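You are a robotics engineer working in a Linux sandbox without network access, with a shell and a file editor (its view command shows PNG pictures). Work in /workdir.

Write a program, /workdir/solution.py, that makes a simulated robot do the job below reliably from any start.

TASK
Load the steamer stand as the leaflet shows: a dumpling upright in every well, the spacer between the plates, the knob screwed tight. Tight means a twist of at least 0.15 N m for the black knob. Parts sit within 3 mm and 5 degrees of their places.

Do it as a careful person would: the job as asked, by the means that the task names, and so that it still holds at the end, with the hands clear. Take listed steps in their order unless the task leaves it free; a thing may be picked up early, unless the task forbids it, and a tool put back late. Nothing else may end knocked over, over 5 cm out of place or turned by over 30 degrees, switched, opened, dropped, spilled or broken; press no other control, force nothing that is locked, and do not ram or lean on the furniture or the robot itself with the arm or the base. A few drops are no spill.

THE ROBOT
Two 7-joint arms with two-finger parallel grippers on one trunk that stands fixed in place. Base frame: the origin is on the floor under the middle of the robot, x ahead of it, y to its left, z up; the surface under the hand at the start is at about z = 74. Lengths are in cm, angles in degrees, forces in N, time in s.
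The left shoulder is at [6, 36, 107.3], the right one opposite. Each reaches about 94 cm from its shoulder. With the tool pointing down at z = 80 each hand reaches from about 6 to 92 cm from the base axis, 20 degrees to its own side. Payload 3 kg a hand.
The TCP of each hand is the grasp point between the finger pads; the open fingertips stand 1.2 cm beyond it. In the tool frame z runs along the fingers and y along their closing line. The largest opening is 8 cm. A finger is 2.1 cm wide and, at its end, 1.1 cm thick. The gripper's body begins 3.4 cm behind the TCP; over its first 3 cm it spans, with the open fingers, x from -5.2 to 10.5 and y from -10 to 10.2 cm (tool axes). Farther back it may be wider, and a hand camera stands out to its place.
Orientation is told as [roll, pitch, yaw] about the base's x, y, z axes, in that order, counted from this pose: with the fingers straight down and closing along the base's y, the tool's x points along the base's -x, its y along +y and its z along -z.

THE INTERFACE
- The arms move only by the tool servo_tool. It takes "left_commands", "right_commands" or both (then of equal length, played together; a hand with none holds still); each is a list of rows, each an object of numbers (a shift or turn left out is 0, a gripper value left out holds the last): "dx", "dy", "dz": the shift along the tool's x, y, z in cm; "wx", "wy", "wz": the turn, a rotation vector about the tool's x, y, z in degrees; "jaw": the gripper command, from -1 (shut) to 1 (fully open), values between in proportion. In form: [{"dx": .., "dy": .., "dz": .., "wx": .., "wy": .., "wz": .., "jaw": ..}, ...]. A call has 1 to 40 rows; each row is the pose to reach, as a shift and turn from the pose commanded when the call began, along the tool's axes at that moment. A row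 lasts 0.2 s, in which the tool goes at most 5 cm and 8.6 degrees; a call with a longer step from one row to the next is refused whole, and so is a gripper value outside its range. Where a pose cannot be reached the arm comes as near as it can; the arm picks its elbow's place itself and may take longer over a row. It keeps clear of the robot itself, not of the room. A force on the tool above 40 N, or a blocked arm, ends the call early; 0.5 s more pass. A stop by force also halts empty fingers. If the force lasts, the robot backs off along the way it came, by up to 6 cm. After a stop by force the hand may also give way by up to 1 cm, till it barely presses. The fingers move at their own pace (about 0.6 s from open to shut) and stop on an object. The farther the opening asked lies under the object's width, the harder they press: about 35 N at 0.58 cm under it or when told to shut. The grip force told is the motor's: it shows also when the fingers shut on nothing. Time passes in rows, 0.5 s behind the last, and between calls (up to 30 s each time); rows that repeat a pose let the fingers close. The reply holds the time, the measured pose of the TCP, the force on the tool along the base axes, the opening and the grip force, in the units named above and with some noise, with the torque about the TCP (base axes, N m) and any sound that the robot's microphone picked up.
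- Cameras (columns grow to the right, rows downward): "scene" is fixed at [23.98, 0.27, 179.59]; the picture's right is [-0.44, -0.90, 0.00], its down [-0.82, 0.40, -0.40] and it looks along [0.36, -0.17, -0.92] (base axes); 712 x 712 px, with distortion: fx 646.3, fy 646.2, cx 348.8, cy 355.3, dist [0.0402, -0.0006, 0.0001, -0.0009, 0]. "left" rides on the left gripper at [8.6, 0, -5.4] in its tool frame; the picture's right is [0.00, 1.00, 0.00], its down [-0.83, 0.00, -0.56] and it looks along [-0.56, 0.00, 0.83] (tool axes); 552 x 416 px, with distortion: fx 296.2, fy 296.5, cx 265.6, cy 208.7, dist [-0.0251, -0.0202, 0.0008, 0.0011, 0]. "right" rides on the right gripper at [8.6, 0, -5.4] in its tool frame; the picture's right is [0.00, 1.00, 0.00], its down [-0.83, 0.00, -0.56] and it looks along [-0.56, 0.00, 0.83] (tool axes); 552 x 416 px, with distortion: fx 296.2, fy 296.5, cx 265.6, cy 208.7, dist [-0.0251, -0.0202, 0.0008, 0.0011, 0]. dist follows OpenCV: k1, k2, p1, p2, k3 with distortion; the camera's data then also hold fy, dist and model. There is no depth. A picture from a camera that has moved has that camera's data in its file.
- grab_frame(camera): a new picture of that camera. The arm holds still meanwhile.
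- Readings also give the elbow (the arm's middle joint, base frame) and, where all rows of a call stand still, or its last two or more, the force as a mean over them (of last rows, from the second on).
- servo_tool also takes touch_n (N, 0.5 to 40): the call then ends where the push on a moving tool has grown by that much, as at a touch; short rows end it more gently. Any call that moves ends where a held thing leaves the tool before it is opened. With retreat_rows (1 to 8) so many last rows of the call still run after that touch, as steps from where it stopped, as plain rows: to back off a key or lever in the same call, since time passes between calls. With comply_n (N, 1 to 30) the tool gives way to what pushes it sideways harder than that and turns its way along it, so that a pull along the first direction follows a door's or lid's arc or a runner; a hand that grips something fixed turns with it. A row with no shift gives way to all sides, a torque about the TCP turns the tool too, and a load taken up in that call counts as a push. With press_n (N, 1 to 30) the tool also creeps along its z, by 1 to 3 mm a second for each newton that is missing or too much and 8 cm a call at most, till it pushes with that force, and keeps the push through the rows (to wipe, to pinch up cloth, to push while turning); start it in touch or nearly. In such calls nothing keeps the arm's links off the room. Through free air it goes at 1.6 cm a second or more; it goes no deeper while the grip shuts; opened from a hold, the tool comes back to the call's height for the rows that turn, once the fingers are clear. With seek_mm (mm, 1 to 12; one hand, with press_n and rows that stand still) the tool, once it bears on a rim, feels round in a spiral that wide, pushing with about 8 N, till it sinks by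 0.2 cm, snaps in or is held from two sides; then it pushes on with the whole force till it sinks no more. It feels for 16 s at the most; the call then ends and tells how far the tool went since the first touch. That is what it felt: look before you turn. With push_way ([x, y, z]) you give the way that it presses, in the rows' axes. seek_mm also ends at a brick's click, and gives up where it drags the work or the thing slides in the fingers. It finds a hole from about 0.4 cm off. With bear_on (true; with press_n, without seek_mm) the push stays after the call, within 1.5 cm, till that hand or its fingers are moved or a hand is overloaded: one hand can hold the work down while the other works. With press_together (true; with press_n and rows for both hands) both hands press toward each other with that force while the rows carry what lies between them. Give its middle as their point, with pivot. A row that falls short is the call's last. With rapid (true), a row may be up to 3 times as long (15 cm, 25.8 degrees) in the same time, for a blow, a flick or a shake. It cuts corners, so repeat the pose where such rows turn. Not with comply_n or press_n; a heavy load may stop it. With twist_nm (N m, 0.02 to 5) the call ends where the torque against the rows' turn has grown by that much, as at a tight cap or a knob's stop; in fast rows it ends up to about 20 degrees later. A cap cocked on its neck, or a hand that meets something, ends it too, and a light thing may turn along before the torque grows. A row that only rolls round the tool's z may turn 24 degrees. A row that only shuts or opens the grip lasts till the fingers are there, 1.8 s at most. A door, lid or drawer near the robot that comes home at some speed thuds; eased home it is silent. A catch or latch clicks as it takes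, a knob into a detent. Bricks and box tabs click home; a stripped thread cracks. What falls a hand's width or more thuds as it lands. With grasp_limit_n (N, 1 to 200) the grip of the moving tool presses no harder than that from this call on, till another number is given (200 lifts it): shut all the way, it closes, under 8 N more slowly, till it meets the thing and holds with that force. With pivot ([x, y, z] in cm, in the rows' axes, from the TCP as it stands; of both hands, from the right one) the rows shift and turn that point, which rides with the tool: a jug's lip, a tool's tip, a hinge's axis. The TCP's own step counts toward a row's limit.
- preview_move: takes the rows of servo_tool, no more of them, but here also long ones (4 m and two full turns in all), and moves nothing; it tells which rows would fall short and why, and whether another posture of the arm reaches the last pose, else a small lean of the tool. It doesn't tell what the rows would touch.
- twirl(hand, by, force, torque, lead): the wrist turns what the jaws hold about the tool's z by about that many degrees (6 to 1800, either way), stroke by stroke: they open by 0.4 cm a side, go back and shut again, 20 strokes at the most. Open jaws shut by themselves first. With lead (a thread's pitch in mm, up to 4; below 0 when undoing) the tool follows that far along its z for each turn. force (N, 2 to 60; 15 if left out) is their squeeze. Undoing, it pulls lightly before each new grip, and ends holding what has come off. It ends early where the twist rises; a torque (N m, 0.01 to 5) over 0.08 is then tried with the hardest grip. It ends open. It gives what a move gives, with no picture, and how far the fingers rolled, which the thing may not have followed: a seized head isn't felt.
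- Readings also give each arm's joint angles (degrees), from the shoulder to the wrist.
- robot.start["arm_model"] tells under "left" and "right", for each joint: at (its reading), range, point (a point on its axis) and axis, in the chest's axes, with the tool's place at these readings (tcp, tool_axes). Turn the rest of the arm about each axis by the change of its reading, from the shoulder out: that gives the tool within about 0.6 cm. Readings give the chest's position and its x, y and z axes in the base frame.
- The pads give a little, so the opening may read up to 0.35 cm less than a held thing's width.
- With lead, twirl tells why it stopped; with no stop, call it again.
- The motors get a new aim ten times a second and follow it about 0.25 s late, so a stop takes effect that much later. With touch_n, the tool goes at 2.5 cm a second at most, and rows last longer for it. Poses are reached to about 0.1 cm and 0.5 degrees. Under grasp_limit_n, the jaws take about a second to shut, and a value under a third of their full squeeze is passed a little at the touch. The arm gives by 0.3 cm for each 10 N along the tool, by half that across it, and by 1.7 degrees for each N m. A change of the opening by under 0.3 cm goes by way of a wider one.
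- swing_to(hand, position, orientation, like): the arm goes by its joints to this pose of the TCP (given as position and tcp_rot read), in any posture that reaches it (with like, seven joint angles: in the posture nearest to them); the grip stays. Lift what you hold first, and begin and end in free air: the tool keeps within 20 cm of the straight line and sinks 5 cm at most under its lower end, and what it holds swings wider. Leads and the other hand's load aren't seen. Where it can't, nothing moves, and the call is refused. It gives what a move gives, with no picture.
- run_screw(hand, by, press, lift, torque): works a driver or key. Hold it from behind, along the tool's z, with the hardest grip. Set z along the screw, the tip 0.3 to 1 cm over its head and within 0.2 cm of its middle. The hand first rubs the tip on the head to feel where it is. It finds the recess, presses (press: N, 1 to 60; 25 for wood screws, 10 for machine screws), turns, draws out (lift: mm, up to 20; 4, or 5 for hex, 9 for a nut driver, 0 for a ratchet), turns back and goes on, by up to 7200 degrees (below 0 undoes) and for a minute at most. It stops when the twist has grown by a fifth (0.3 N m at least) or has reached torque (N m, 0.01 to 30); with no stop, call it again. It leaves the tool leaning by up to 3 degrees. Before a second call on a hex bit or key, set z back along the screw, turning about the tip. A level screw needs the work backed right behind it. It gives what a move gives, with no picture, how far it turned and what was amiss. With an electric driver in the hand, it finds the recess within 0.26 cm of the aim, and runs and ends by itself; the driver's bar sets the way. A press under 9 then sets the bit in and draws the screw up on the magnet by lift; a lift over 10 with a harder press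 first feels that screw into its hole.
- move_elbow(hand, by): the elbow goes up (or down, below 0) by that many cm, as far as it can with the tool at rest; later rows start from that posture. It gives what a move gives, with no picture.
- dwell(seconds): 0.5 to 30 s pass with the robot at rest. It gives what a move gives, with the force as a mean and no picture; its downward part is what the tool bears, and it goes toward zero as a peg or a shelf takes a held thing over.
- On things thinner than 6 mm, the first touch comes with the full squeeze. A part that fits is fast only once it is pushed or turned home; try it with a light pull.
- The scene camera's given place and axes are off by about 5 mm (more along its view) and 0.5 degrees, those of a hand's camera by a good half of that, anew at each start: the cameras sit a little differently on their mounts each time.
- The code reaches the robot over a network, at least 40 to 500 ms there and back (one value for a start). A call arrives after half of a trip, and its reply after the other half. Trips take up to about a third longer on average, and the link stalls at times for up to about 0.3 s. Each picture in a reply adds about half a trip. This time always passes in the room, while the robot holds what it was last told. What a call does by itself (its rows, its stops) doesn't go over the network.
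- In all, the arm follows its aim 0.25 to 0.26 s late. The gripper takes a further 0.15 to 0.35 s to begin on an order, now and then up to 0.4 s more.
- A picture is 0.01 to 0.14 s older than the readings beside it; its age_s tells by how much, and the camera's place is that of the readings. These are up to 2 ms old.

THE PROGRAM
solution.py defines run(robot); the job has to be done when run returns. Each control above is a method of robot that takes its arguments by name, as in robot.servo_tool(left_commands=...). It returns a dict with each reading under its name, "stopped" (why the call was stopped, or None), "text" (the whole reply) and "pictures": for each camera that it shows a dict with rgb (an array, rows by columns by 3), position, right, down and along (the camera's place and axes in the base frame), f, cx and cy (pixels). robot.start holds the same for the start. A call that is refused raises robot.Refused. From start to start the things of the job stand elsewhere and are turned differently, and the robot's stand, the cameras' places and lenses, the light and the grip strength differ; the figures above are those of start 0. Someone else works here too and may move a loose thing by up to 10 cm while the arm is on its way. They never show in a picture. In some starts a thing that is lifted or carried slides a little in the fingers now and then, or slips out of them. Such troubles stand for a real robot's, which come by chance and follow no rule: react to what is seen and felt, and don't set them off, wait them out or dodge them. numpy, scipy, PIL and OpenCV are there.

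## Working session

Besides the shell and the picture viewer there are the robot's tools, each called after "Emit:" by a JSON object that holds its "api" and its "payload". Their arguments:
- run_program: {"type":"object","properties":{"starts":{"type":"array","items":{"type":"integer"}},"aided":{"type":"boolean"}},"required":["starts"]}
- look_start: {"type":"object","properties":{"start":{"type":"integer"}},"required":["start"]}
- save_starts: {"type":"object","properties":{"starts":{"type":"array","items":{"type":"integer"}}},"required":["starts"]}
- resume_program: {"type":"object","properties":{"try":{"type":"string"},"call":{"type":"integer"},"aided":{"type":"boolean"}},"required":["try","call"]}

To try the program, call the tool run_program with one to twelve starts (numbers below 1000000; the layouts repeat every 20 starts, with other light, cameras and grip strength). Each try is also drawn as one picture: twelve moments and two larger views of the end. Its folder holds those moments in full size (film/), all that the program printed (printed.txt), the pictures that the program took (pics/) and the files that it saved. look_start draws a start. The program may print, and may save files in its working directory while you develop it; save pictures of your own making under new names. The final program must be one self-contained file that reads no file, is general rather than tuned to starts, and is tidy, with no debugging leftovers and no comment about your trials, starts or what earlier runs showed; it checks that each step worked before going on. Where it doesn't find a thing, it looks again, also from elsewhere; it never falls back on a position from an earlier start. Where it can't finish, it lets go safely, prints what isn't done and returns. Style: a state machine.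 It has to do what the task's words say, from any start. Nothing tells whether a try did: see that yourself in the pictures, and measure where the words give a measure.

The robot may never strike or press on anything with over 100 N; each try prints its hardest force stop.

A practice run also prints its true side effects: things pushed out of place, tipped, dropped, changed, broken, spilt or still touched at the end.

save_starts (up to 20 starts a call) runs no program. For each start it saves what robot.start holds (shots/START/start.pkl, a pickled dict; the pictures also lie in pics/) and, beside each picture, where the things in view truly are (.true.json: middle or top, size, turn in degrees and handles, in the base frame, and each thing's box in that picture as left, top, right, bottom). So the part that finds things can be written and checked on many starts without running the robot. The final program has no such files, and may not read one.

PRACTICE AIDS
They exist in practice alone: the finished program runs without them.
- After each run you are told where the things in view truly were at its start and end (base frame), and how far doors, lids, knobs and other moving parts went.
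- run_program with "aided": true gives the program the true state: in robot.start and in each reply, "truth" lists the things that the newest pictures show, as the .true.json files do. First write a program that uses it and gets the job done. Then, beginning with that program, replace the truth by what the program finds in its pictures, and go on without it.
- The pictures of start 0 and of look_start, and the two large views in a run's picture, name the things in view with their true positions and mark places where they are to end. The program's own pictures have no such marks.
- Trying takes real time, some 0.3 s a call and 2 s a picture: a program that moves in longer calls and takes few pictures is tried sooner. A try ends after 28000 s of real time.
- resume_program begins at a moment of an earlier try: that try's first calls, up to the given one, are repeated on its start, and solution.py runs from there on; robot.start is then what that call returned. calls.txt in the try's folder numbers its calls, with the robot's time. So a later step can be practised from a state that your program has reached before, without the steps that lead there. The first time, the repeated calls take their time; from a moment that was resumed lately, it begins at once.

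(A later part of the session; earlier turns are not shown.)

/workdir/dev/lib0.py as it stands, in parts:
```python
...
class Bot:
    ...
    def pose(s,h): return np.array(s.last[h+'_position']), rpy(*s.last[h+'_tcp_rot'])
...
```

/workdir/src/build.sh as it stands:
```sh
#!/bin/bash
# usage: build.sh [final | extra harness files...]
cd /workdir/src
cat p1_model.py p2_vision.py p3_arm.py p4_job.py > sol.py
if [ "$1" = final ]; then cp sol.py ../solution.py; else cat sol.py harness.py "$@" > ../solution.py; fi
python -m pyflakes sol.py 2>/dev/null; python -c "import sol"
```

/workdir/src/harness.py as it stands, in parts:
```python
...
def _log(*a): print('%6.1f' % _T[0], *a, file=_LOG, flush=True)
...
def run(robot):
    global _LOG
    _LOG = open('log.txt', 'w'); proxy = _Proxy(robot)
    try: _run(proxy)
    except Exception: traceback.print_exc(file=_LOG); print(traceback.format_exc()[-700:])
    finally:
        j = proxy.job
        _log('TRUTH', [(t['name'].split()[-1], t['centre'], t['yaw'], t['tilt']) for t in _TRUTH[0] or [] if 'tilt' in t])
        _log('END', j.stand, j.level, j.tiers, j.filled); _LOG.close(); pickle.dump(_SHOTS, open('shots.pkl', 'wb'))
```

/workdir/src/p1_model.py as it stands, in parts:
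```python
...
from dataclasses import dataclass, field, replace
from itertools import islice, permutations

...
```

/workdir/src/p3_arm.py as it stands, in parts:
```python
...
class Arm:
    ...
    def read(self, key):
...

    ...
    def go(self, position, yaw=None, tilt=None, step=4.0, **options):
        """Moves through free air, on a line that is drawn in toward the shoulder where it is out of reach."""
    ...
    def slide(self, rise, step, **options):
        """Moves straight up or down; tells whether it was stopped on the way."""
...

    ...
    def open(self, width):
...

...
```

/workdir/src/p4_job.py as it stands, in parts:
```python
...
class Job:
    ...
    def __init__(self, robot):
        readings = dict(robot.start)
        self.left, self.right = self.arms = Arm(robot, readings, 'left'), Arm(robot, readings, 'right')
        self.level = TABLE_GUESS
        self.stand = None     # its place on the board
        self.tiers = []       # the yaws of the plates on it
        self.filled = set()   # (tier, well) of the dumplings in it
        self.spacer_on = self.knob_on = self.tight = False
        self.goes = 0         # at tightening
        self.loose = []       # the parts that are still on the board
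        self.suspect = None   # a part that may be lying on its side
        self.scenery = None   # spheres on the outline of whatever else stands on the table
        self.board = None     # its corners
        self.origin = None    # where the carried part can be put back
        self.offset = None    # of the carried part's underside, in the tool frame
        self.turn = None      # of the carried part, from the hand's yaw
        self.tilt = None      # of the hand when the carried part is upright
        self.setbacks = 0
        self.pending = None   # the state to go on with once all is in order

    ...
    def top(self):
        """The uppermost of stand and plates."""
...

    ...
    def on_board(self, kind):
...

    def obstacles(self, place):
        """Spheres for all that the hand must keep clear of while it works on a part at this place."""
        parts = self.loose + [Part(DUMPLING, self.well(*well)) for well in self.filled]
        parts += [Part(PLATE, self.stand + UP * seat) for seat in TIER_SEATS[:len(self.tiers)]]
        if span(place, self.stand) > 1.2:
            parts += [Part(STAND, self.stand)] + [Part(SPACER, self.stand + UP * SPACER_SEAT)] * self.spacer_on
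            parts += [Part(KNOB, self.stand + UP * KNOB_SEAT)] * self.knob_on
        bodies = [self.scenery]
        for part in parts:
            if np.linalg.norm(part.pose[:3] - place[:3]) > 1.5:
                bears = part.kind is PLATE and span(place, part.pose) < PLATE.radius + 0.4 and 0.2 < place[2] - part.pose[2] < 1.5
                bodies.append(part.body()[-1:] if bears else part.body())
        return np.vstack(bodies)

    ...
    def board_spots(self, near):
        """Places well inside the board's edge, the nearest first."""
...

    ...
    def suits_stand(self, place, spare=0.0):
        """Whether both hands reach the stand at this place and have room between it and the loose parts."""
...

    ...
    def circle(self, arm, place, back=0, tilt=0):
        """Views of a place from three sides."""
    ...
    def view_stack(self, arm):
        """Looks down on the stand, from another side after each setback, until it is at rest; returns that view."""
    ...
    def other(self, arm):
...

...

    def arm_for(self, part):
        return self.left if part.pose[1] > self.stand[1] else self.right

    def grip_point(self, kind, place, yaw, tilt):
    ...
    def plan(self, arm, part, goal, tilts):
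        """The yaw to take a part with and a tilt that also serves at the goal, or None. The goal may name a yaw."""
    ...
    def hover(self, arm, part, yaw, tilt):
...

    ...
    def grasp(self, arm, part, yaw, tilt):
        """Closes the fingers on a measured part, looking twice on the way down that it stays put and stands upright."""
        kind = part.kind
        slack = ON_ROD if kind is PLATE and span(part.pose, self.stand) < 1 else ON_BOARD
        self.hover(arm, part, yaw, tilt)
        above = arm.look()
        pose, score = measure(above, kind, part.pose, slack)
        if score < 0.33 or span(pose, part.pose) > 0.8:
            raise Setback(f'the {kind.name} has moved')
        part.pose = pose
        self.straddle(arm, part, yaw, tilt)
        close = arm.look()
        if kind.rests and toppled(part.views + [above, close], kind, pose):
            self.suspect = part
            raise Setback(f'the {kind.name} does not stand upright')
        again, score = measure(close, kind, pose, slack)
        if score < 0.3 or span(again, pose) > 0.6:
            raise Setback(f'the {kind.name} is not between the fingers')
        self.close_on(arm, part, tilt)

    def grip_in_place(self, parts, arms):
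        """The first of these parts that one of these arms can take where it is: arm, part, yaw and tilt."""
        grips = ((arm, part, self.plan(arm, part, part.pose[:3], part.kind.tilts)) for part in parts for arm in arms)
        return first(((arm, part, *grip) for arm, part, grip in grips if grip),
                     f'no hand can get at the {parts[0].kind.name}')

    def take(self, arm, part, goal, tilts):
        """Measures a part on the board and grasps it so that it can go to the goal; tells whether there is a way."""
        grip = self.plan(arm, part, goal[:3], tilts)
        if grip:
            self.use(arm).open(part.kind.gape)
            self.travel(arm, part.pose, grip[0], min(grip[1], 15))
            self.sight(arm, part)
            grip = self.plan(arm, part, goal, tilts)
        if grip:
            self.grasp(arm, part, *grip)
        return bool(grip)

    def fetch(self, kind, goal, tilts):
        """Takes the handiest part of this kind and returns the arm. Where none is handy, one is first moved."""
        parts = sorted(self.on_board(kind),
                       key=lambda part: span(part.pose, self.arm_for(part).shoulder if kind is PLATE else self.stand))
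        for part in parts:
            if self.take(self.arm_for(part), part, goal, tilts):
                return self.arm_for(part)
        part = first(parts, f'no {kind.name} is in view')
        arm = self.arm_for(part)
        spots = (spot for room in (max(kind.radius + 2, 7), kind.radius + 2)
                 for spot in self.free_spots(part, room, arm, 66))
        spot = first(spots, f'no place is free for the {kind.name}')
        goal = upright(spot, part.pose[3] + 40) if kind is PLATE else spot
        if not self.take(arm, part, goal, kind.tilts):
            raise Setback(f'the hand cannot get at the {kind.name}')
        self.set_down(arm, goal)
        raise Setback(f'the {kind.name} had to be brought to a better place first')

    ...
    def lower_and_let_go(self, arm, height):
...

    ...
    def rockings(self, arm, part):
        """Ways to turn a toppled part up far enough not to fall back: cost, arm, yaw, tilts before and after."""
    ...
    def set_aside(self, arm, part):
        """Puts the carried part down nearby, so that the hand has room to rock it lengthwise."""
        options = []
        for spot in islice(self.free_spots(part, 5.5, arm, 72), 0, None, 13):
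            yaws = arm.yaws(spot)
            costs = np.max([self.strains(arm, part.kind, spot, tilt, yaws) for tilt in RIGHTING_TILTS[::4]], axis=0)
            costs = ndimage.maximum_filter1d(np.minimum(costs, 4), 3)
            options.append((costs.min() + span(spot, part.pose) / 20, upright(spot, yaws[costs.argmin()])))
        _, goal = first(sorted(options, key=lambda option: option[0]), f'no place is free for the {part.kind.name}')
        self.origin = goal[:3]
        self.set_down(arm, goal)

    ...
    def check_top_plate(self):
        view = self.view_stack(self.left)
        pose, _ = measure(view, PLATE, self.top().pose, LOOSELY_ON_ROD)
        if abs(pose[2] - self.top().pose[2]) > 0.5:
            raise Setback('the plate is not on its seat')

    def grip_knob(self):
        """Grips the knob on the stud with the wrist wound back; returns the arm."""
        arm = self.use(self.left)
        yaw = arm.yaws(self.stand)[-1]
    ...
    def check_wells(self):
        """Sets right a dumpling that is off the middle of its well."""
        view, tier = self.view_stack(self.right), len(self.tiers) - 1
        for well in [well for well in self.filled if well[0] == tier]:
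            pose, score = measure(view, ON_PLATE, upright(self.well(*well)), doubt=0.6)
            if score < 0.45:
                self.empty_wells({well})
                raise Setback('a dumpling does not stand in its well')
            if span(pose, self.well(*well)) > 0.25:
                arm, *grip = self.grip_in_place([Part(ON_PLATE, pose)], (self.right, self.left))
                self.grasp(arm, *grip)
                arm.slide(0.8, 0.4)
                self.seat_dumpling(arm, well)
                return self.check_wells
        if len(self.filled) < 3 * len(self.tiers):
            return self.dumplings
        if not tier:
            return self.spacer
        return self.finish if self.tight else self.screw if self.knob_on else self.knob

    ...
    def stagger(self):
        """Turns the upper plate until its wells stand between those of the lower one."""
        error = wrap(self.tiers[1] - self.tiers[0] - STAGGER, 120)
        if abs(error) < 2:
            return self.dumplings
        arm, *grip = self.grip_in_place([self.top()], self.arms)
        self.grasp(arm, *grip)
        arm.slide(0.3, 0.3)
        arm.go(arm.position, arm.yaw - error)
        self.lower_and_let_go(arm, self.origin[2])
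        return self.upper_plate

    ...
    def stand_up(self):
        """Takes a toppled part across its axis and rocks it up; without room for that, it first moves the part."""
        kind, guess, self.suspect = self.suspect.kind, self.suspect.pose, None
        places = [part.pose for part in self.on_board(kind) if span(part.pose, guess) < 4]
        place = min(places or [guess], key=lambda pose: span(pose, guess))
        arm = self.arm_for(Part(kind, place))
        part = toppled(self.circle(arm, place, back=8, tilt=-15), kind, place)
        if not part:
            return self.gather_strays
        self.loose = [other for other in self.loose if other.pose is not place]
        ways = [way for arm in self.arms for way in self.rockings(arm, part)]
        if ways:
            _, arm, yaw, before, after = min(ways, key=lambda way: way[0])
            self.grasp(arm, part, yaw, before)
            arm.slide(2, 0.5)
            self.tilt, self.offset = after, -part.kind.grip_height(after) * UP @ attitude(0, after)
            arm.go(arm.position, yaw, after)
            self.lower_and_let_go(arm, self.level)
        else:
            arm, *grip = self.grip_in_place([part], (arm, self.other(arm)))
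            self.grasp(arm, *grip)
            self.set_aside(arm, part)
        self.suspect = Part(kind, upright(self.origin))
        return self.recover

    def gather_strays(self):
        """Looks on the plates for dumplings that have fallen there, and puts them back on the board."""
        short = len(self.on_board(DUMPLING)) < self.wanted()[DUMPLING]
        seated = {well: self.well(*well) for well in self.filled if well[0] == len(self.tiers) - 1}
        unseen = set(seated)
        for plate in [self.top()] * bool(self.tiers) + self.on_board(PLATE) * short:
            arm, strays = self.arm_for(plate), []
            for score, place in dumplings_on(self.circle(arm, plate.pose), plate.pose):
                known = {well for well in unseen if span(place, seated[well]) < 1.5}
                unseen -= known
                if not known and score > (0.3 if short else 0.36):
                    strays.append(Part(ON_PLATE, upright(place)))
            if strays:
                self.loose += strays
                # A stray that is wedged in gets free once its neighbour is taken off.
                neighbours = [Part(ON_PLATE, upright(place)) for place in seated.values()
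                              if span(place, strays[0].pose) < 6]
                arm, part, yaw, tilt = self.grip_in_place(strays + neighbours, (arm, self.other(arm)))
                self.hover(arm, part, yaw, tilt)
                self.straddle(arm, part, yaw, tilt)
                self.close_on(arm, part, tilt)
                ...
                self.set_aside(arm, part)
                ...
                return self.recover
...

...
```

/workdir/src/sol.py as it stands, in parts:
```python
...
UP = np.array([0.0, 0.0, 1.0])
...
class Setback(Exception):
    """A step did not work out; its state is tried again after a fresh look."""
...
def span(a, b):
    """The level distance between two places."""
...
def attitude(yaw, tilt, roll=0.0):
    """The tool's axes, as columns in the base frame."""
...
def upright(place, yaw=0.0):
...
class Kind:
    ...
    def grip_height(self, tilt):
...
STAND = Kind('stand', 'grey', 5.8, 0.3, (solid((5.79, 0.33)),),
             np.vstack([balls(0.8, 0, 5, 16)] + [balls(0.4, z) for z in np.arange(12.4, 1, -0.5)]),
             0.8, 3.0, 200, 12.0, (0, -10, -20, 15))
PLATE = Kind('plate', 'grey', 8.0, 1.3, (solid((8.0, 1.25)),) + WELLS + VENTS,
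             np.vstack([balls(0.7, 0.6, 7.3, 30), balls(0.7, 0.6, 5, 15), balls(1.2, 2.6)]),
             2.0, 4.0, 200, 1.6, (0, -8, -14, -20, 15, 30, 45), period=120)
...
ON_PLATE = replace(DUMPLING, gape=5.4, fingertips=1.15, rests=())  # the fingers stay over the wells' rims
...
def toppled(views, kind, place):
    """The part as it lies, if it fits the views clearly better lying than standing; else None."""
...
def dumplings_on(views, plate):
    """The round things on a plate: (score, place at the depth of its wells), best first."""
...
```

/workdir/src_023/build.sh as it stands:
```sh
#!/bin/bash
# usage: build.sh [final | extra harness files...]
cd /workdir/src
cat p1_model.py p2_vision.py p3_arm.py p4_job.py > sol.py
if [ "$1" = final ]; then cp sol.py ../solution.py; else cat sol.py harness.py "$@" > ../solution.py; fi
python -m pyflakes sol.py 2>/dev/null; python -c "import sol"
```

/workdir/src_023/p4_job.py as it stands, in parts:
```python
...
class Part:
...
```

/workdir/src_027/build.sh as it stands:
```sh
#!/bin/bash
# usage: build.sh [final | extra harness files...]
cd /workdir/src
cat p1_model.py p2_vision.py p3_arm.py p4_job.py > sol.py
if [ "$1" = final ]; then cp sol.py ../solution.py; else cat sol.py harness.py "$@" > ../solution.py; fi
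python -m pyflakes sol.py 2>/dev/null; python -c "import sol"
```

```bash
cd /workdir/src; python - <<'EOF'
def sub(path, old, new, n=1):
    s=open(path).read()
    assert s.count(old)==n, (path, old, s.count(old))
    open(path,'w').write(s.replace(old,new))
def cut(path, start, end, new):
    s=open(path).read()
    i=s.index(start); j=s.index(end,i)
    open(path,'w').write(s[:i]+new+s[j:])
P='p4_job.py'
sub(P,"        self.scenery = None ","        self.fallen = []      # places of toppled parts that are left until there is more room\n        self.blocked = None   # the place of a part that the stand keeps the hands from\n        self.scenery = None ")
sub(P,'''    def obstacles(self, place):''','''    def has_fallen(self, part):
        return any(span(part.pose, place) < 1.5 for place in self.fallen)

    def obstacles(self, place):''')
sub(P,'''    def arm_for(self, part):
        return self.left if part.pose[1] > self.stand[1] else self.right
''','''    def arms_for(self, place):
        """Both arms, first the one on that place's side of the stand."""
        return self.arms if place[1] > self.stand[1] else self.arms[::-1]
''')
cut(P,'    def grip_in_place','    def take(self','''    def grip_in_place(self, *parts):
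        """The first of these parts that a hand can take where it is: arm, part, yaw and tilt."""
        for part in parts:
            for arm in self.arms_for(part.pose):
                grip = self.plan(arm, part, part.pose[:3], part.kind.tilts)
                if grip:
                    return (arm, part, *grip)
        if PLATE.radius < span(parts[0].pose, self.stand) < 22:
            self.blocked = parts[0].pose
        raise Setback(f'no hand can get at the {parts[0].kind.name}')

''')
cut(P,'        parts = sorted(self.on_board(kind),','        spots = (spot for room in','''        def rank(part):
            return self.has_fallen(part), span(part.pose, self.arms_for(part.pose)[0].shoulder if kind is PLATE else self.stand)

        parts = sorted(self.on_board(kind), key=rank)
        if not parts:
            raise Setback(f'no {kind.name} is in view')
        for part in parts:
            arm = self.arms_for(part.pose)[0]
            if self.take(arm, part, goal, tilts):
                return arm
        arm, part, _, _ = self.grip_in_place(*parts)
''')
sub(P,"costs = ndimage.maximum_filter1d(np.minimum(costs, 4), 3)","costs = ndimage.gaussian_filter1d(np.minimum(costs, 10), 0.7)")
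cut(P,'''        self.view_stack(self.left)
        spot = next(''','        self.hover(arm, part, yaw, tilt)\n        if self.sight_stack','''        self.view_stack(self.left)
        blocked, self.blocked = self.blocked, None
        spot = next((spot for spot in self.board_spots(self.stand) if self.suits_stand(spot, 0.7)
                     and (blocked is None or span(spot, blocked) > span(self.stand, blocked) + 4)), None)
        if spot is None or self.knob_on or (blocked is None and self.suits_stand(self.stand)):
            return self.stand_up if self.suspect else self.gather_strays
        arm, part, yaw, tilt = self.grip_in_place(Part(STAND, upright(self.stand)))
''')
sub(P,"self.grip_in_place([Part(ON_PLATE, pose)], (self.right, self.left))","self.grip_in_place(Part(ON_PLATE, pose))")
sub(P,"self.grip_in_place([self.top()], self.arms)","self.grip_in_place(self.top())")
cut(P,'''        """Takes a toppled part across its axis and rocks''','''        self.suspect = Part(kind, upright(self.origin))''','''        """Takes a toppled part across its axis and rocks it up. Without room for that, it waits or is moved."""
        kind, guess, self.suspect = self.suspect.kind, self.suspect.pose, None
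        places = [part.pose for part in self.on_board(kind) if span(part.pose, guess) < 4]
        place = min(places or [guess], key=lambda pose: span(pose, guess))
        part = toppled(self.circle(self.arms_for(place)[0], place, back=8, tilt=-15), kind, place)
        if not part:
            return self.gather_strays
        ways = [way for arm in self.arms for way in self.rockings(arm, part)]
        if ways:
            _, arm, yaw, before, after = min(ways, key=lambda way: way[0])
            self.grasp(arm, part, yaw, before)
            arm.slide(2, 0.5)
            self.tilt, self.offset = after, -part.kind.grip_height(after) * UP @ attitude(0, after)
            arm.go(arm.position, yaw, after)
            self.lower_and_let_go(arm, self.level)
        elif self.has_fallen(part):
            arm, *grip = self.grip_in_place(part)
            self.grasp(arm, *grip)
            self.set_aside(arm, part)
            self.fallen.append(self.origin)
        else:
            self.fallen.append(part.pose)
            return self.gather_strays
''')
sub(P,'''            arm, strays = self.arm_for(plate), []
            for score, place in dumplings_on(self.circle(arm, plate.pose), plate.pose):''','''            strays = []
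            for score, place in dumplings_on(self.circle(self.arms_for(plate.pose)[0], plate.pose), plate.pose):''')
sub(P,"self.grip_in_place(strays + neighbours, (arm, self.other(arm)))","self.grip_in_place(*strays, *neighbours)")
EOF
grep -n "arm_for" p4_job.py; ./build.sh; sed -n '/def fetch/,/def set_down/p' p4_job.py
```

```text
    def fetch(self, kind, goal, tilts):
        """Takes the handiest part of this kind and returns the arm. Where none is handy, one is first moved."""
        def rank(part):
            return self.has_fallen(part), span(part.pose, self.arms_for(part.pose)[0].shoulder if kind is PLATE else self.stand)

        parts = sorted(self.on_board(kind), key=rank)
        if not parts:
            raise Setback(f'no {kind.name} is in view')
        for part in parts:
            arm = self.arms_for(part.pose)[0]
            if self.take(arm, part, goal, tilts):
                return arm
        arm, part, _, _ = self.grip_in_place(*parts)
        spots = (spot for room in (max(kind.radius + 2, 7), kind.radius + 2)
                 for spot in self.free_spots(part, room, arm, 66))
        spot = first(spots, f'no place is free for the {kind.name}')
        goal = upright(spot, part.pose[3] + 40) if kind is PLATE else spot
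        if not self.take(arm, part, goal, kind.tilts):
            raise Setback(f'the hand cannot get at the {kind.name}')
        self.set_down(arm, goal)
        raise Setback(f'the {kind.name} had to be brought to a better place first')

    def set_down(self, arm, spot):
```

```bash
cd /workdir/src; python - <<'EOF'
def sub(path, old, new, n=1):
    s=open(path).read()
    assert s.count(old)==n, (path, old, s.count(old))
    open(path,'w').write(s.replace(old,new))
P='p4_job.py'
sub(P,'''            return self.has_fallen(part), span(part.pose, self.arms_for(part.pose)[0].shoulder if kind is PLATE else self.stand)
''','''            centre = self.arms_for(part.pose)[0].shoulder if kind is PLATE else self.stand
            return self.has_fallen(part), span(part.pose, centre)
''')
sub(P,'''        for part in parts:
            arm = self.arms_for(part.pose)[0]
            if self.take(arm, part, goal, tilts):
                return arm
        arm, part, _, _''','''        for choice, part in product((0, 1), parts):
            arm = self.arms_for(part.pose)[choice]
            if self.take(arm, part, goal, tilts):
                return arm
        arm, part, _, _''')
sub('p1_model.py','import islice, permutations','import islice, permutations, product')
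s=open('harness.py').read()
s=s.replace("_log('END', j.stand,","_log('CPU', __import__('time').process_time()); _log('END', j.stand,")
open('harness.py','w').write(s)
EOF
./build.sh; df -h /workdir | tail -1
```

```text
/dev/vda        252G  3.4G   78G   5% /
```

Emit:
{"api": "run_program", "payload": {"starts": [40,41,42,43,44,45,46,47,48,49,50,51], "aided": true}}

```text
start 40: the program ran to its end; ended at 863 s after 417 calls; force stops 0; side effects: none; picture: runs/032_start40/film.png
truly, at the start (base frame, cm): steamer stand middle [55.5, -8.6, 81.4], turned -89.0 degrees; steamer plate middle [68.8, 8.6, 76.8], turned -89.0 degrees; rice dumpling middle [48.2, -25.3, 76.9], turned -134.0 degrees; rice dumpling middle [49.9, -34.2, 76.9], turned -52.0 degrees; rice dumpling middle [50.3, -45.1, 76.9], turned 175.0 degrees; steamer plate middle [52.2, 18.3, 76.8], turned -89.0 degrees; rice dumpling middle [59.8, -24.6, 76.9], turned -89.0 degrees; rice dumpling middle [61.8, -35.9, 76.9], turned -5.0 degrees; rice dumpling middle [60.0, -43.6, 76.9], turned -15.0 degrees; brass spacer middle [71.8, -24.4, 76.1], turned -89.0 degrees; black knob middle [71.1, 26.6, 76.4], turned -89.0 degrees; brown board middle [60.5, -8.6, 74.5], turned -89.0 degrees
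truly, at the end (base frame, cm): steamer stand middle [55.9, -9.3, 81.4], turned -99.0 degrees; steamer plate middle [55.9, -9.4, 84.8], turned 171.0 degrees; rice dumpling middle [51.6, -10.9, 79.5], turned 21.0 degrees; rice dumpling middle [59.6, -12.3, 79.5], turned -72.0 degrees; rice dumpling middle [60.1, -7.8, 85.3], turned 168.0 degrees; steamer plate middle [55.9, -9.3, 79.0], turned -10.0 degrees; rice dumpling middle [52.5, -6.5, 85.3], turned -62.0 degrees; rice dumpling middle [55.1, -14.0, 85.3], turned -22.0 degrees; black knob middle [55.9, -9.3, 88.0], turned -158.0 degrees; orange t-shirt middle [53.9, 51.2, 77.8]; blue plastic basin middle [64.5, 50.7, 76.5], turned -90.0 degrees; checked towel middle [74.3, 51.5, 76.9]
dumplings: the dumpling has moved
The steamer stand is loaded and its knob is tight.

start 41: the program ran to its end; ended at 740 s after 374 calls; force stops 0; side effects: none; picture: runs/032_start41/film.png
truly, at the start (base frame, cm): steamer stand middle [61.0, 2.0, 81.4], turned -90.0 degrees; steamer plate middle [74.5, 19.0, 76.8], turned -90.0 degrees; rice dumpling middle [53.1, -12.2, 76.9], turned 6.0 degrees; rice dumpling middle [53.8, -21.8, 76.9], turned -133.0 degrees; rice dumpling middle [53.1, -30.9, 76.9], turned 37.0 degrees; steamer plate middle [58.0, 29.0, 76.8], turned -90.0 degrees; rice dumpling middle [65.0, -14.0, 76.9], turned -90.0 degrees; rice dumpling middle [64.7, -21.8, 76.9], turned 121.0 degrees; rice dumpling middle [65.0, -33.0, 76.9], turned -16.0 degrees; brass spacer middle [77.0, -14.0, 76.1], turned -90.0 degrees; black knob middle [77.0, 37.0, 76.4], turned -90.0 degrees; brown board middle [66.0, 2.0, 74.5], turned -90.0 degrees; steamer stand leaflet middle [95.5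, -18.6, 87.3], turned -88.0 degrees
truly, at the end (base frame, cm): steamer plate middle [60.8, 2.0, 84.8], turned -58.0 degrees; rice dumpling middle [56.7, 4.1, 85.3], turned 172.0 degrees; rice dumpling middle [61.1, -2.5, 85.3], turned -61.0 degrees; steamer plate middle [60.9, 2.0, 79.0], turned 3.0 degrees; rice dumpling middle [56.9, -0.6, 79.5], turned 32.0 degrees; rice dumpling middle [64.8, 4.5, 85.3], turned -16.0 degrees; black knob middle [60.9, 2.0, 88.0], turned -124.0 degrees; orange t-shirt middle [58.8, 61.2, 77.8]; blue plastic basin middle [69.5, 60.7, 76.5], turned -90.0 degrees; checked towel middle [79.3, 61.5, 76.9]
The steamer stand is loaded and its knob is tight.

start 42: the program ran to its end; ended at 813 s after 372 calls; force stops 0; side effects: none; picture: runs/032_start42/film.png
truly, at the start (base frame, cm): steamer stand middle [66.2, 7.3, 81.4], turned -90.0 degrees; steamer plate middle [79.6, 24.4, 76.8], turned -90.0 degrees; rice dumpling middle [60.3, -8.7, 76.9], turned -90.0 degrees; rice dumpling middle [60.3, -18.2, 76.9], turned -53.0 degrees; rice dumpling middle [60.4, -27.7, 76.9], turned -16.0 degrees; steamer plate middle [63.1, 34.3, 76.8], turned -90.0 degrees; rice dumpling middle [68.9, -7.3, 76.9], turned 145.0 degrees; rice dumpling middle [70.3, -18.2, 76.9], turned -53.0 degrees; rice dumpling middle [70.4, -27.7, 76.9], turned -16.0 degrees; brass spacer middle [80.0, -7.1, 76.1], turned -8.0 degrees; black knob middle [80.8, 37.5, 76.4], turned 52.0 degrees; brown board middle [71.2, 7.3, 74.5], turned -90.0 degrees
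truly, at the end (base frame, cm): steamer plate middle [65.8, 6.1, 84.8], turned -67.0 degrees; rice dumpling middle [61.6, 4.2, 79.5], turned 46.0 degrees; rice dumpling middle [62.3, 8.8, 85.3], turned -106.0 degrees; rice dumpling middle [70.0, 7.8, 85.3], turned 137.0 degrees; steamer plate middle [65.9, 6.1, 79.0], turned -8.0 degrees; rice dumpling middle [69.4, 3.1, 79.5], turned -80.0 degrees; rice dumpling middle [65.2, 1.6, 85.3], turned -14.0 degrees; black knob middle [65.8, 6.1, 88.0], turned -95.0 degrees; orange t-shirt middle [63.8, 66.2, 77.8]; blue plastic basin middle [74.5, 65.7, 76.5], turned -90.0 degrees; checked towel middle [84.3, 66.5, 76.9]
The steamer stand is loaded and its knob is tight.

start 43: the program ran to its end; ended at 881 s after 397 calls; force stops 0; side effects: none; picture: runs/032_start43/film.png
truly, at the start (base frame, cm): steamer stand middle [56.0, -3.0, 81.4], turned -90.0 degrees; steamer plate middle [69.5, 14.0, 76.8], turned -90.0 degrees; rice dumpling middle [50.0, -19.0, 76.9], turned -90.0 degrees; rice dumpling middle [50.0, -28.5, 76.9], turned -53.0 degrees; rice dumpling middle [50.0, -38.0, 76.9], turned -16.0 degrees; steamer plate middle [53.0, 24.0, 76.8], turned -90.0 degrees; rice dumpling middle [60.0, -19.0, 76.9], turned -90.0 degrees; rice dumpling middle [60.0, -28.5, 76.9], turned -53.0 degrees; rice dumpling middle [60.0, -38.0, 76.9], turned -16.0 degrees; brass spacer middle [72.0, -19.0, 76.1], turned -90.0 degrees; black knob middle [72.0, 32.0, 76.4], turned -90.0 degrees; brown board middle [61.0, -3.0, 74.5], turned -90.0 degrees
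truly, at the end (base frame, cm): steamer stand middle [56.8, -2.9, 81.4], turned -97.0 degrees; steamer plate middle [56.9, -3.0, 84.8], turned 177.0 degrees; rice dumpling middle [52.6, -5.0, 79.5], turned 37.0 degrees; rice dumpling middle [53.3, -0.5, 85.3], turned -112.0 degrees; rice dumpling middle [61.1, -0.9, 85.3], turned -25.0 degrees; steamer plate middle [56.9, -3.0, 79.0], turned -3.0 degrees; rice dumpling middle [57.0, 1.6, 79.5], turned -96.0 degrees; rice dumpling middle [60.8, -5.6, 79.5], turned -68.0 degrees; rice dumpling middle [56.8, -7.6, 85.3], turned -11.0 degrees; black knob middle [56.8, -2.9, 88.0], turned -174.0 degrees; orange t-shirt middle [53.9, 56.2, 77.8]; blue plastic basin middle [64.5, 55.7, 76.5], turned -90.0 degrees
lower_plate: the plate slipped out of the fingers
check_wells: the dumpling is not between the fingers
The steamer stand is loaded and its knob is tight.

start 44: the program ran to its end; ended at 1577 s after 631 calls; force stops 0; side effects: none; picture: runs/032_start44/film.png
truly, at the start (base frame, cm): steamer stand middle [71.7, 1.9, 81.4], turned -90.0 degrees; steamer plate middle [85.1, 18.9, 76.8], turned -90.0 degrees; rice dumpling middle [65.7, -14.2, 76.9], turned -90.0 degrees; rice dumpling middle [65.4, -25.6, 76.9], turned 130.0 degrees; rice dumpling middle [65.8, -33.2, 76.9], turned -16.0 degrees; steamer plate middle [68.6, 28.9, 76.8], turned -90.0 degrees; rice dumpling middle [75.7, -14.1, 76.9], turned -90.0 degrees; rice dumpling middle [75.8, -23.6, 76.9], turned -53.0 degrees; rice dumpling middle [75.8, -33.1, 76.9], turned -16.0 degrees; brass spacer middle [87.7, -14.1, 76.1], turned -90.0 degrees; black knob middle [86.3, 34.1, 76.4], turned -111.0 degrees;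 brown board middle [76.7, 1.9, 74.5], turned -90.0 degrees
truly, at the end (base frame, cm): steamer stand middle [68.4, 6.8, 81.4], turned -90.0 degrees; steamer plate middle [85.1, 18.9, 76.8], turned -90.0 degrees; rice dumpling middle [68.1, 11.5, 79.4], turned -16.0 degrees; rice dumpling middle [65.4, -25.6, 76.9], turned 130.0 degrees; rice dumpling middle [65.8, -33.2, 76.9], turned -16.0 degrees; steamer plate middle [68.4, 6.8, 79.0], turned -116.0 degrees; rice dumpling middle [68.5, -17.0, 76.9], turned -118.0 degrees; rice dumpling middle [75.8, -23.6, 76.9], turned -53.0 degrees; rice dumpling middle [75.8, -33.1, 76.9], turned -16.0 degrees; brass spacer middle [87.7, -14.1, 76.1], turned -90.0 degrees; black knob middle [86.3, 34.1, 76.4], turned -111.0 degrees; orange t-shirt middle [68.9, 61.2, 77.8]; blue plastic basin middle [79.5, 60.7, 76.5], turned -90.0 degrees; checked towel middle [89.3, 61.5, 76.9]
calibrate: the stand has moved
dumplings: the dumpling had to be brought to a better place first
dumplings: the dumpling had to be brought to a better place first
dumplings: the dumpling had to be brought to a better place first
dumplings: the dumpling had to be brought to a better place first
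dumplings: the dumpling had to be brought to a better place first
dumplings: the dumpling had to be brought to a better place first
dumplings: the dumpling had to be brought to a better place first
dumplings: the dumpling had to be brought to a better place first
dumplings: the dumpling had to be brought to a better place first
dumplings: the dumpling had to be brought to a better place first
dumplings: the dumpling had to be brought to a better place first
dumplings: the dumpling had to be brought to a better place first
dumplings: the dumpling had to be brought to a better place first
dumplings: the dumpling had to be brought to a better place first
dumplings: the dumpling had to be brought to a better place first
dumplings: the dumpling had to be brought to a better place first
Not done. Still to be loaded: plate (1), knob (1), spacer (1), dumpling (5). The knob is not tight.

start 45: the program ran to its end; ended at 872 s after 426 calls; force stops 0; side effects: none; picture: runs/032_start45/film.png
truly, at the start (base frame, cm): steamer stand middle [66.6, 5.8, 81.4], turned -137.0 degrees; steamer plate middle [81.4, 23.7, 76.8], turned 4.0 degrees; rice dumpling middle [60.0, -9.0, 76.9], turned -90.0 degrees; rice dumpling middle [60.0, -18.5, 76.9], turned -53.0 degrees; rice dumpling middle [60.0, -28.0, 76.9], turned -16.0 degrees; steamer plate middle [63.0, 34.0, 76.8], turned -90.0 degrees; rice dumpling middle [70.0, -9.0, 76.9], turned -90.0 degrees; rice dumpling middle [70.0, -16.9, 76.9], turned -30.0 degrees; rice dumpling middle [70.0, -28.0, 76.9], turned -16.0 degrees; brass spacer middle [81.0, -7.1, 76.1], turned 76.0 degrees; black knob middle [80.9, 41.8, 76.4], turned -15.0 degrees; brown board middle [71.0, 7.0, 74.5], turned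 -90.0 degrees
truly, at the end (base frame, cm): steamer stand middle [66.7, 6.1, 81.4], turned -142.0 degrees; steamer plate middle [66.7, 6.2, 84.8], turned -59.0 degrees; rice dumpling middle [62.7, 3.7, 79.5], turned 64.0 degrees; rice dumpling middle [62.8, 8.3, 85.3], turned -98.0 degrees; rice dumpling middle [66.8, 1.6, 85.3], turned -90.0 degrees; steamer plate middle [66.7, 6.2, 79.0], turned 1.0 degrees; rice dumpling middle [66.6, 10.8, 79.5], turned 71.0 degrees; rice dumpling middle [70.7, 3.8, 79.5], turned -50.0 degrees; rice dumpling middle [70.8, 8.6, 85.3], turned -103.0 degrees; black knob middle [66.7, 6.1, 88.0], turned -36.0 degrees; orange t-shirt middle [63.8, 66.2, 77.8]; blue plastic basin middle [74.5, 65.7, 76.5], turned -90.0 degrees; checked towel middle [84.3, 66.5, 76.9]
lower_plate: the plate slipped out of the fingers
recover: the left hand did not get through: stopped in row 2 (left hand): the held thing left the tool; the commanded pose is now the measured one
dumplings: the dumpling slipped out of the fingers
dumplings: the dumpling slipped out of the fingers
The steamer stand is loaded and its knob is tight.

start 46: the program ran to its end; ended at 791 s after 395 calls; force stops 0; side effects: none; picture: runs/032_start46/film.png
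truly, at the start (base frame, cm): steamer stand middle [61.2, 7.7, 81.4], turned -90.0 degrees; steamer plate middle [74.7, 24.7, 76.8], turned -90.0 degrees; rice dumpling middle [55.2, -8.3, 76.9], turned -90.0 degrees; rice dumpling middle [56.3, -17.4, 76.9], turned -57.0 degrees; rice dumpling middle [55.2, -27.3, 76.9], turned -16.0 degrees; steamer plate middle [58.2, 34.7, 76.8], turned -90.0 degrees; rice dumpling middle [65.2, -8.3, 76.9], turned -90.0 degrees; rice dumpling middle [65.2, -17.8, 76.9], turned -53.0 degrees; rice dumpling middle [66.3, -26.2, 76.9], turned 33.0 degrees; brass spacer middle [78.8, -7.1, 76.1], turned -120.0 degrees; black knob middle [77.9, 37.6, 76.4], turned 104.0 degrees; brown board middle [66.2, 7.7, 74.5], turned -90.0 degrees; steamer stand leaflet middle [97.8, -16.8, 87.3], turned -93.0 degrees
truly, at the end (base frame, cm): steamer plate middle [61.9, 8.0, 84.8], turned -58.0 degrees; rice dumpling middle [58.0, 5.4, 79.5], turned 63.0 degrees; rice dumpling middle [65.6, 10.5, 85.3], turned -113.0 degrees; steamer plate middle [61.9, 8.0, 79.0], turned 2.0 degrees; rice dumpling middle [58.0, 10.1, 85.3], turned -104.0 degrees; rice dumpling middle [62.2, 3.3, 85.3], turned 43.0 degrees; black knob middle [61.9, 8.0, 88.0], turned 156.0 degrees; orange t-shirt middle [58.8, 66.2, 77.8]; blue plastic basin middle [69.5, 65.7, 76.5], turned -90.0 degrees; checked towel middle [79.3, 66.5, 76.9]
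The steamer stand is loaded and its knob is tight.

start 47: the program ran to its end; ended at 847 s after 366 calls; force stops 0; side effects: none; picture: runs/032_start47/film.png
truly, at the start (base frame, cm): steamer stand middle [62.9, 5.0, 81.4], turned -118.0 degrees; steamer plate middle [74.5, 24.0, 76.8], turned -90.0 degrees; rice dumpling middle [55.0, -9.0, 76.9], turned -90.0 degrees; rice dumpling middle [55.0, -18.5, 76.9], turned -53.0 degrees; rice dumpling middle [55.3, -26.5, 76.9], turned 151.0 degrees; steamer plate middle [58.0, 34.0, 76.8], turned -90.0 degrees; rice dumpling middle [65.0, -9.0, 76.9], turned -90.0 degrees; rice dumpling middle [65.0, -18.5, 76.9], turned -53.0 degrees; rice dumpling middle [66.1, -27.1, 76.9], turned 82.0 degrees; brass spacer middle [77.0, -9.0, 76.1], turned -90.0 degrees; black knob middle [77.0, 42.0, 76.4], turned -90.0 degrees; brown board middle [66.0, 7.0, 74.5], turned -90.0 degrees
truly, at the end (base frame, cm): steamer plate middle [62.9, 4.8, 84.8], turned -70.0 degrees; rice dumpling middle [58.6, 2.9, 79.5], turned 53.0 degrees; rice dumpling middle [59.5, 7.9, 85.3], turned -87.0 degrees; rice dumpling middle [67.4, 6.5, 85.3], turned 40.0 degrees; steamer plate middle [62.9, 4.7, 79.0], turned -8.0 degrees; rice dumpling middle [62.0, 0.1, 85.3], turned 83.0 degrees; black knob middle [62.9, 4.8, 88.0], turned 168.0 degrees; orange t-shirt middle [58.8, 66.2, 77.8]; blue plastic basin middle [69.5, 65.7, 76.5], turned -90.0 degrees; checked towel middle [79.3, 66.5, 76.9]
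The steamer stand is loaded and its knob is tight.

start 48: the program ran to its end; ended at 712 s after 372 calls; force stops 0; side effects: none; picture: runs/032_start48/film.png
truly, at the start (base frame, cm): steamer stand middle [67.0, -4.9, 81.4], turned 162.0 degrees; steamer plate middle [79.5, 14.0, 76.8], turned -90.0 degrees; rice dumpling middle [61.1, -19.2, 76.9], turned -36.0 degrees; rice dumpling middle [60.0, -28.5, 76.9], turned -53.0 degrees; rice dumpling middle [60.0, -38.0, 76.9], turned -16.0 degrees; steamer plate middle [63.0, 24.0, 76.8], turned -90.0 degrees; rice dumpling middle [70.0, -19.0, 76.9], turned -90.0 degrees; rice dumpling middle [69.6, -29.5, 76.9], turned -20.0 degrees; rice dumpling middle [70.0, -38.0, 76.9], turned -16.0 degrees; brass spacer middle [79.4, -19.9, 76.1], turned -31.0 degrees; black knob middle [80.4, 29.3, 76.4], turned 171.0 degrees; brown board middle [71.0, -3.0, 74.5], turned -90.0 degrees
truly, at the end (base frame, cm): steamer stand middle [67.0, -4.8, 81.4], turned 152.0 degrees; steamer plate middle [67.0, -4.8, 84.8], turned 168.0 degrees; rice dumpling middle [62.5, -6.2, 79.5], turned 94.0 degrees; rice dumpling middle [71.4, -3.4, 85.3], turned -27.0 degrees; steamer plate middle [67.0, -4.8, 79.0], turned -13.0 degrees; rice dumpling middle [68.0, -0.2, 79.5], turned -65.0 degrees; rice dumpling middle [63.5, -1.6, 85.3], turned -87.0 degrees; rice dumpling middle [66.1, -9.2, 85.3], turned -20.0 degrees; black knob middle [67.0, -4.8, 88.0], turned 167.0 degrees; orange t-shirt middle [63.8, 56.2, 77.8]; blue plastic basin middle [74.5, 55.7, 76.5], turned -90.0 degrees; checked towel middle [84.3, 56.5, 76.9]
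lower_plate: the plate slipped out of the fingers
The steamer stand is loaded and its knob is tight.

start 49: the program ran to its end; ended at 839 s after 366 calls; force stops 0; side effects: none; picture: runs/032_start49/film.png
truly, at the start (base frame, cm): steamer stand middle [61.0, 12.0, 81.4], turned -90.0 degrees; steamer plate middle [74.5, 29.0, 76.8], turned -90.0 degrees; rice dumpling middle [55.0, -4.0, 76.9], turned -90.0 degrees; rice dumpling middle [55.0, -13.5, 76.9], turned -53.0 degrees; rice dumpling middle [57.0, -24.7, 76.9], turned 108.0 degrees; steamer plate middle [58.0, 39.0, 76.8], turned -90.0 degrees; rice dumpling middle [65.0, -4.0, 76.9], turned -90.0 degrees; rice dumpling middle [65.0, -13.5, 76.9], turned -53.0 degrees; rice dumpling middle [65.0, -23.0, 76.9], turned -16.0 degrees; brass spacer middle [77.0, -4.0, 76.1], turned -90.0 degrees; black knob middle [78.6, 41.2, 76.4], turned 174.0 degrees; brown board middle [66.0, 12.0, 74.5], turned -90.0 degrees
truly, at the end (base frame, cm): steamer plate middle [61.0, 12.4, 84.8], turned -56.0 degrees; rice dumpling middle [57.4, 9.8, 79.5], turned 62.0 degrees; rice dumpling middle [57.0, 14.5, 85.3], turned -81.0 degrees; rice dumpling middle [64.8, 15.2, 85.3], turned 99.0 degrees; steamer plate middle [61.0, 12.4, 79.0], turned 5.0 degrees; rice dumpling middle [61.4, 7.9, 85.3], turned -7.0 degrees; black knob middle [61.0, 12.4, 88.0], turned -106.0 degrees; blue plastic basin middle [69.5, 70.7, 76.5], turned -90.0 degrees
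The steamer stand is loaded and its knob is tight.

start 50: the program ran to its end; ended at 1023 s after 521 calls; force stops 0; side effects: none; picture: runs/032_start50/film.png
truly, at the start (base frame, cm): steamer stand middle [51.0, 2.0, 81.4], turned -90.0 degrees; steamer plate middle [64.5, 19.0, 76.8], turned -90.0 degrees; rice dumpling middle [45.0, -14.0, 76.9], turned -90.0 degrees; rice dumpling middle [45.0, -23.5, 76.9], turned -53.0 degrees; rice dumpling middle [46.6, -33.1, 76.9], turned -119.0 degrees; steamer plate middle [48.0, 29.0, 76.8], turned -90.0 degrees; rice dumpling middle [56.5, -15.7, 76.9], turned 70.0 degrees; rice dumpling middle [55.0, -23.5, 76.9], turned -53.0 degrees; rice dumpling middle [55.0, -33.0, 76.9], turned -16.0 degrees; brass spacer middle [68.4, -14.4, 76.1], turned 86.0 degrees; black knob middle [67.0, 37.0, 76.4], turned -90.0 degrees; brown board middle [56.0, 2.0, 74.5], turned -90.0 degrees
truly, at the end (base frame, cm): steamer stand middle [51.0, 1.8, 81.4], turned -97.0 degrees; steamer plate middle [51.0, 1.8, 84.8], turned -59.0 degrees; rice dumpling middle [50.8, 6.4, 79.5], turned -53.0 degrees; rice dumpling middle [47.0, 4.0, 85.3], turned -65.0 degrees; rice dumpling middle [54.9, 4.3, 85.3], turned -70.0 degrees; steamer plate middle [50.9, 1.8, 79.0], turned 122.0 degrees; rice dumpling middle [47.0, -0.6, 79.5], turned -131.0 degrees; rice dumpling middle [55.0, -0.5, 79.5], turned -59.0 degrees; rice dumpling middle [51.1, -2.8, 85.3], turned 77.0 degrees; black knob middle [51.0, 1.8, 88.0], turned -157.0 degrees; orange t-shirt middle [48.8, 61.2, 77.8]; blue plastic basin middle [59.5, 60.7, 76.5], turned -90.0 degrees; checked towel middle [69.3, 61.5, 76.9]
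dumplings: the dumpling slipped out of the fingers
dumplings: the dumpling does not stand upright
dumplings: the dumpling slipped out of the fingers
The steamer stand is loaded and its knob is tight.

start 51: the program ran to its end; ended at 794 s after 375 calls; force stops 0; side effects: none; picture: runs/032_start51/film.png
truly, at the start (base frame, cm): steamer stand middle [56.0, 2.0, 81.4], turned -90.0 degrees; steamer plate middle [69.5, 19.0, 76.8], turned -90.0 degrees; rice dumpling middle [49.2, -15.2, 76.9], turned -36.0 degrees; rice dumpling middle [50.0, -23.5, 76.9], turned -53.0 degrees; rice dumpling middle [50.0, -33.0, 76.9], turned -16.0 degrees; steamer plate middle [53.0, 29.0, 76.8], turned -90.0 degrees; rice dumpling middle [61.8, -14.3, 76.9], turned -148.0 degrees; rice dumpling middle [60.0, -23.5, 76.9], turned -53.0 degrees; rice dumpling middle [61.1, -34.1, 76.9], turned 79.0 degrees; brass spacer middle [72.0, -14.0, 76.1], turned -90.0 degrees; black knob middle [71.8, 38.7, 76.4], turned -136.0 degrees; brown board middle [61.0, 2.0, 74.5], turned -90.0 degrees
truly, at the end (base frame, cm): steamer stand middle [56.4, 1.5, 81.4], turned -99.0 degrees; steamer plate middle [56.5, 1.5, 84.8], turned -61.0 degrees; rice dumpling middle [56.5, 6.1, 79.5], turned 40.0 degrees; rice dumpling middle [52.6, 3.7, 85.3], turned -97.0 degrees; rice dumpling middle [56.5, -3.1, 85.3], turned -7.0 degrees; steamer plate middle [56.5, 1.5, 79.0], turned -1.0 degrees; rice dumpling middle [52.3, -0.8, 79.5], turned 30.0 degrees; rice dumpling middle [60.7, 3.8, 85.3], turned 74.0 degrees; black knob middle [56.4, 1.5, 88.0], turned 130.0 degrees; orange t-shirt middle [53.9, 61.2, 77.8]; blue plastic basin middle [64.5, 60.7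, 76.5], turned -90.0 degrees
check_wells: the left hand did not get through: stopped in row 8 (left hand): the force on the tool changed by as much as was asked; the commanded pose now lies on the row's line, as far along as the tool got
The steamer stand is loaded and its knob is tight.
```

```bash
cd /workdir; ls; ls runs | tail -8; wc -l src/*.py; cat build.sh src/build.sh 2>/dev/null
```

```text
dev
pics
runs
shots
solution.py
src
src_023
src_027
src_029
start0
032_start44
032_start45
032_start46
032_start47
032_start48
032_start49
032_start50
032_start51
    78 src/harness.py
   165 src/p1_model.py
   286 src/p2_vision.py
   168 src/p3_arm.py
   782 src/p4_job.py
  1401 src/sol.py
   108 src/vis0.py
    38 src/x_drop.py
    21 src/x_near.py
    21 src/x_slip.py
    38 src/x_stack.py
    39 src/x_stack_lo.py
    39 src/x_stack_up.py
  3184 total
#!/bin/bash
# usage: build.sh [final | extra harness files...]
cd /workdir/src
cat p1_model.py p2_vision.py p3_arm.py p4_job.py > sol.py
if [ "$1" = final ]; then cp sol.py ../solution.py; else cat sol.py harness.py "$@" > ../solution.py; fi
python -m pyflakes sol.py 2>/dev/null; python -c "import sol"
```

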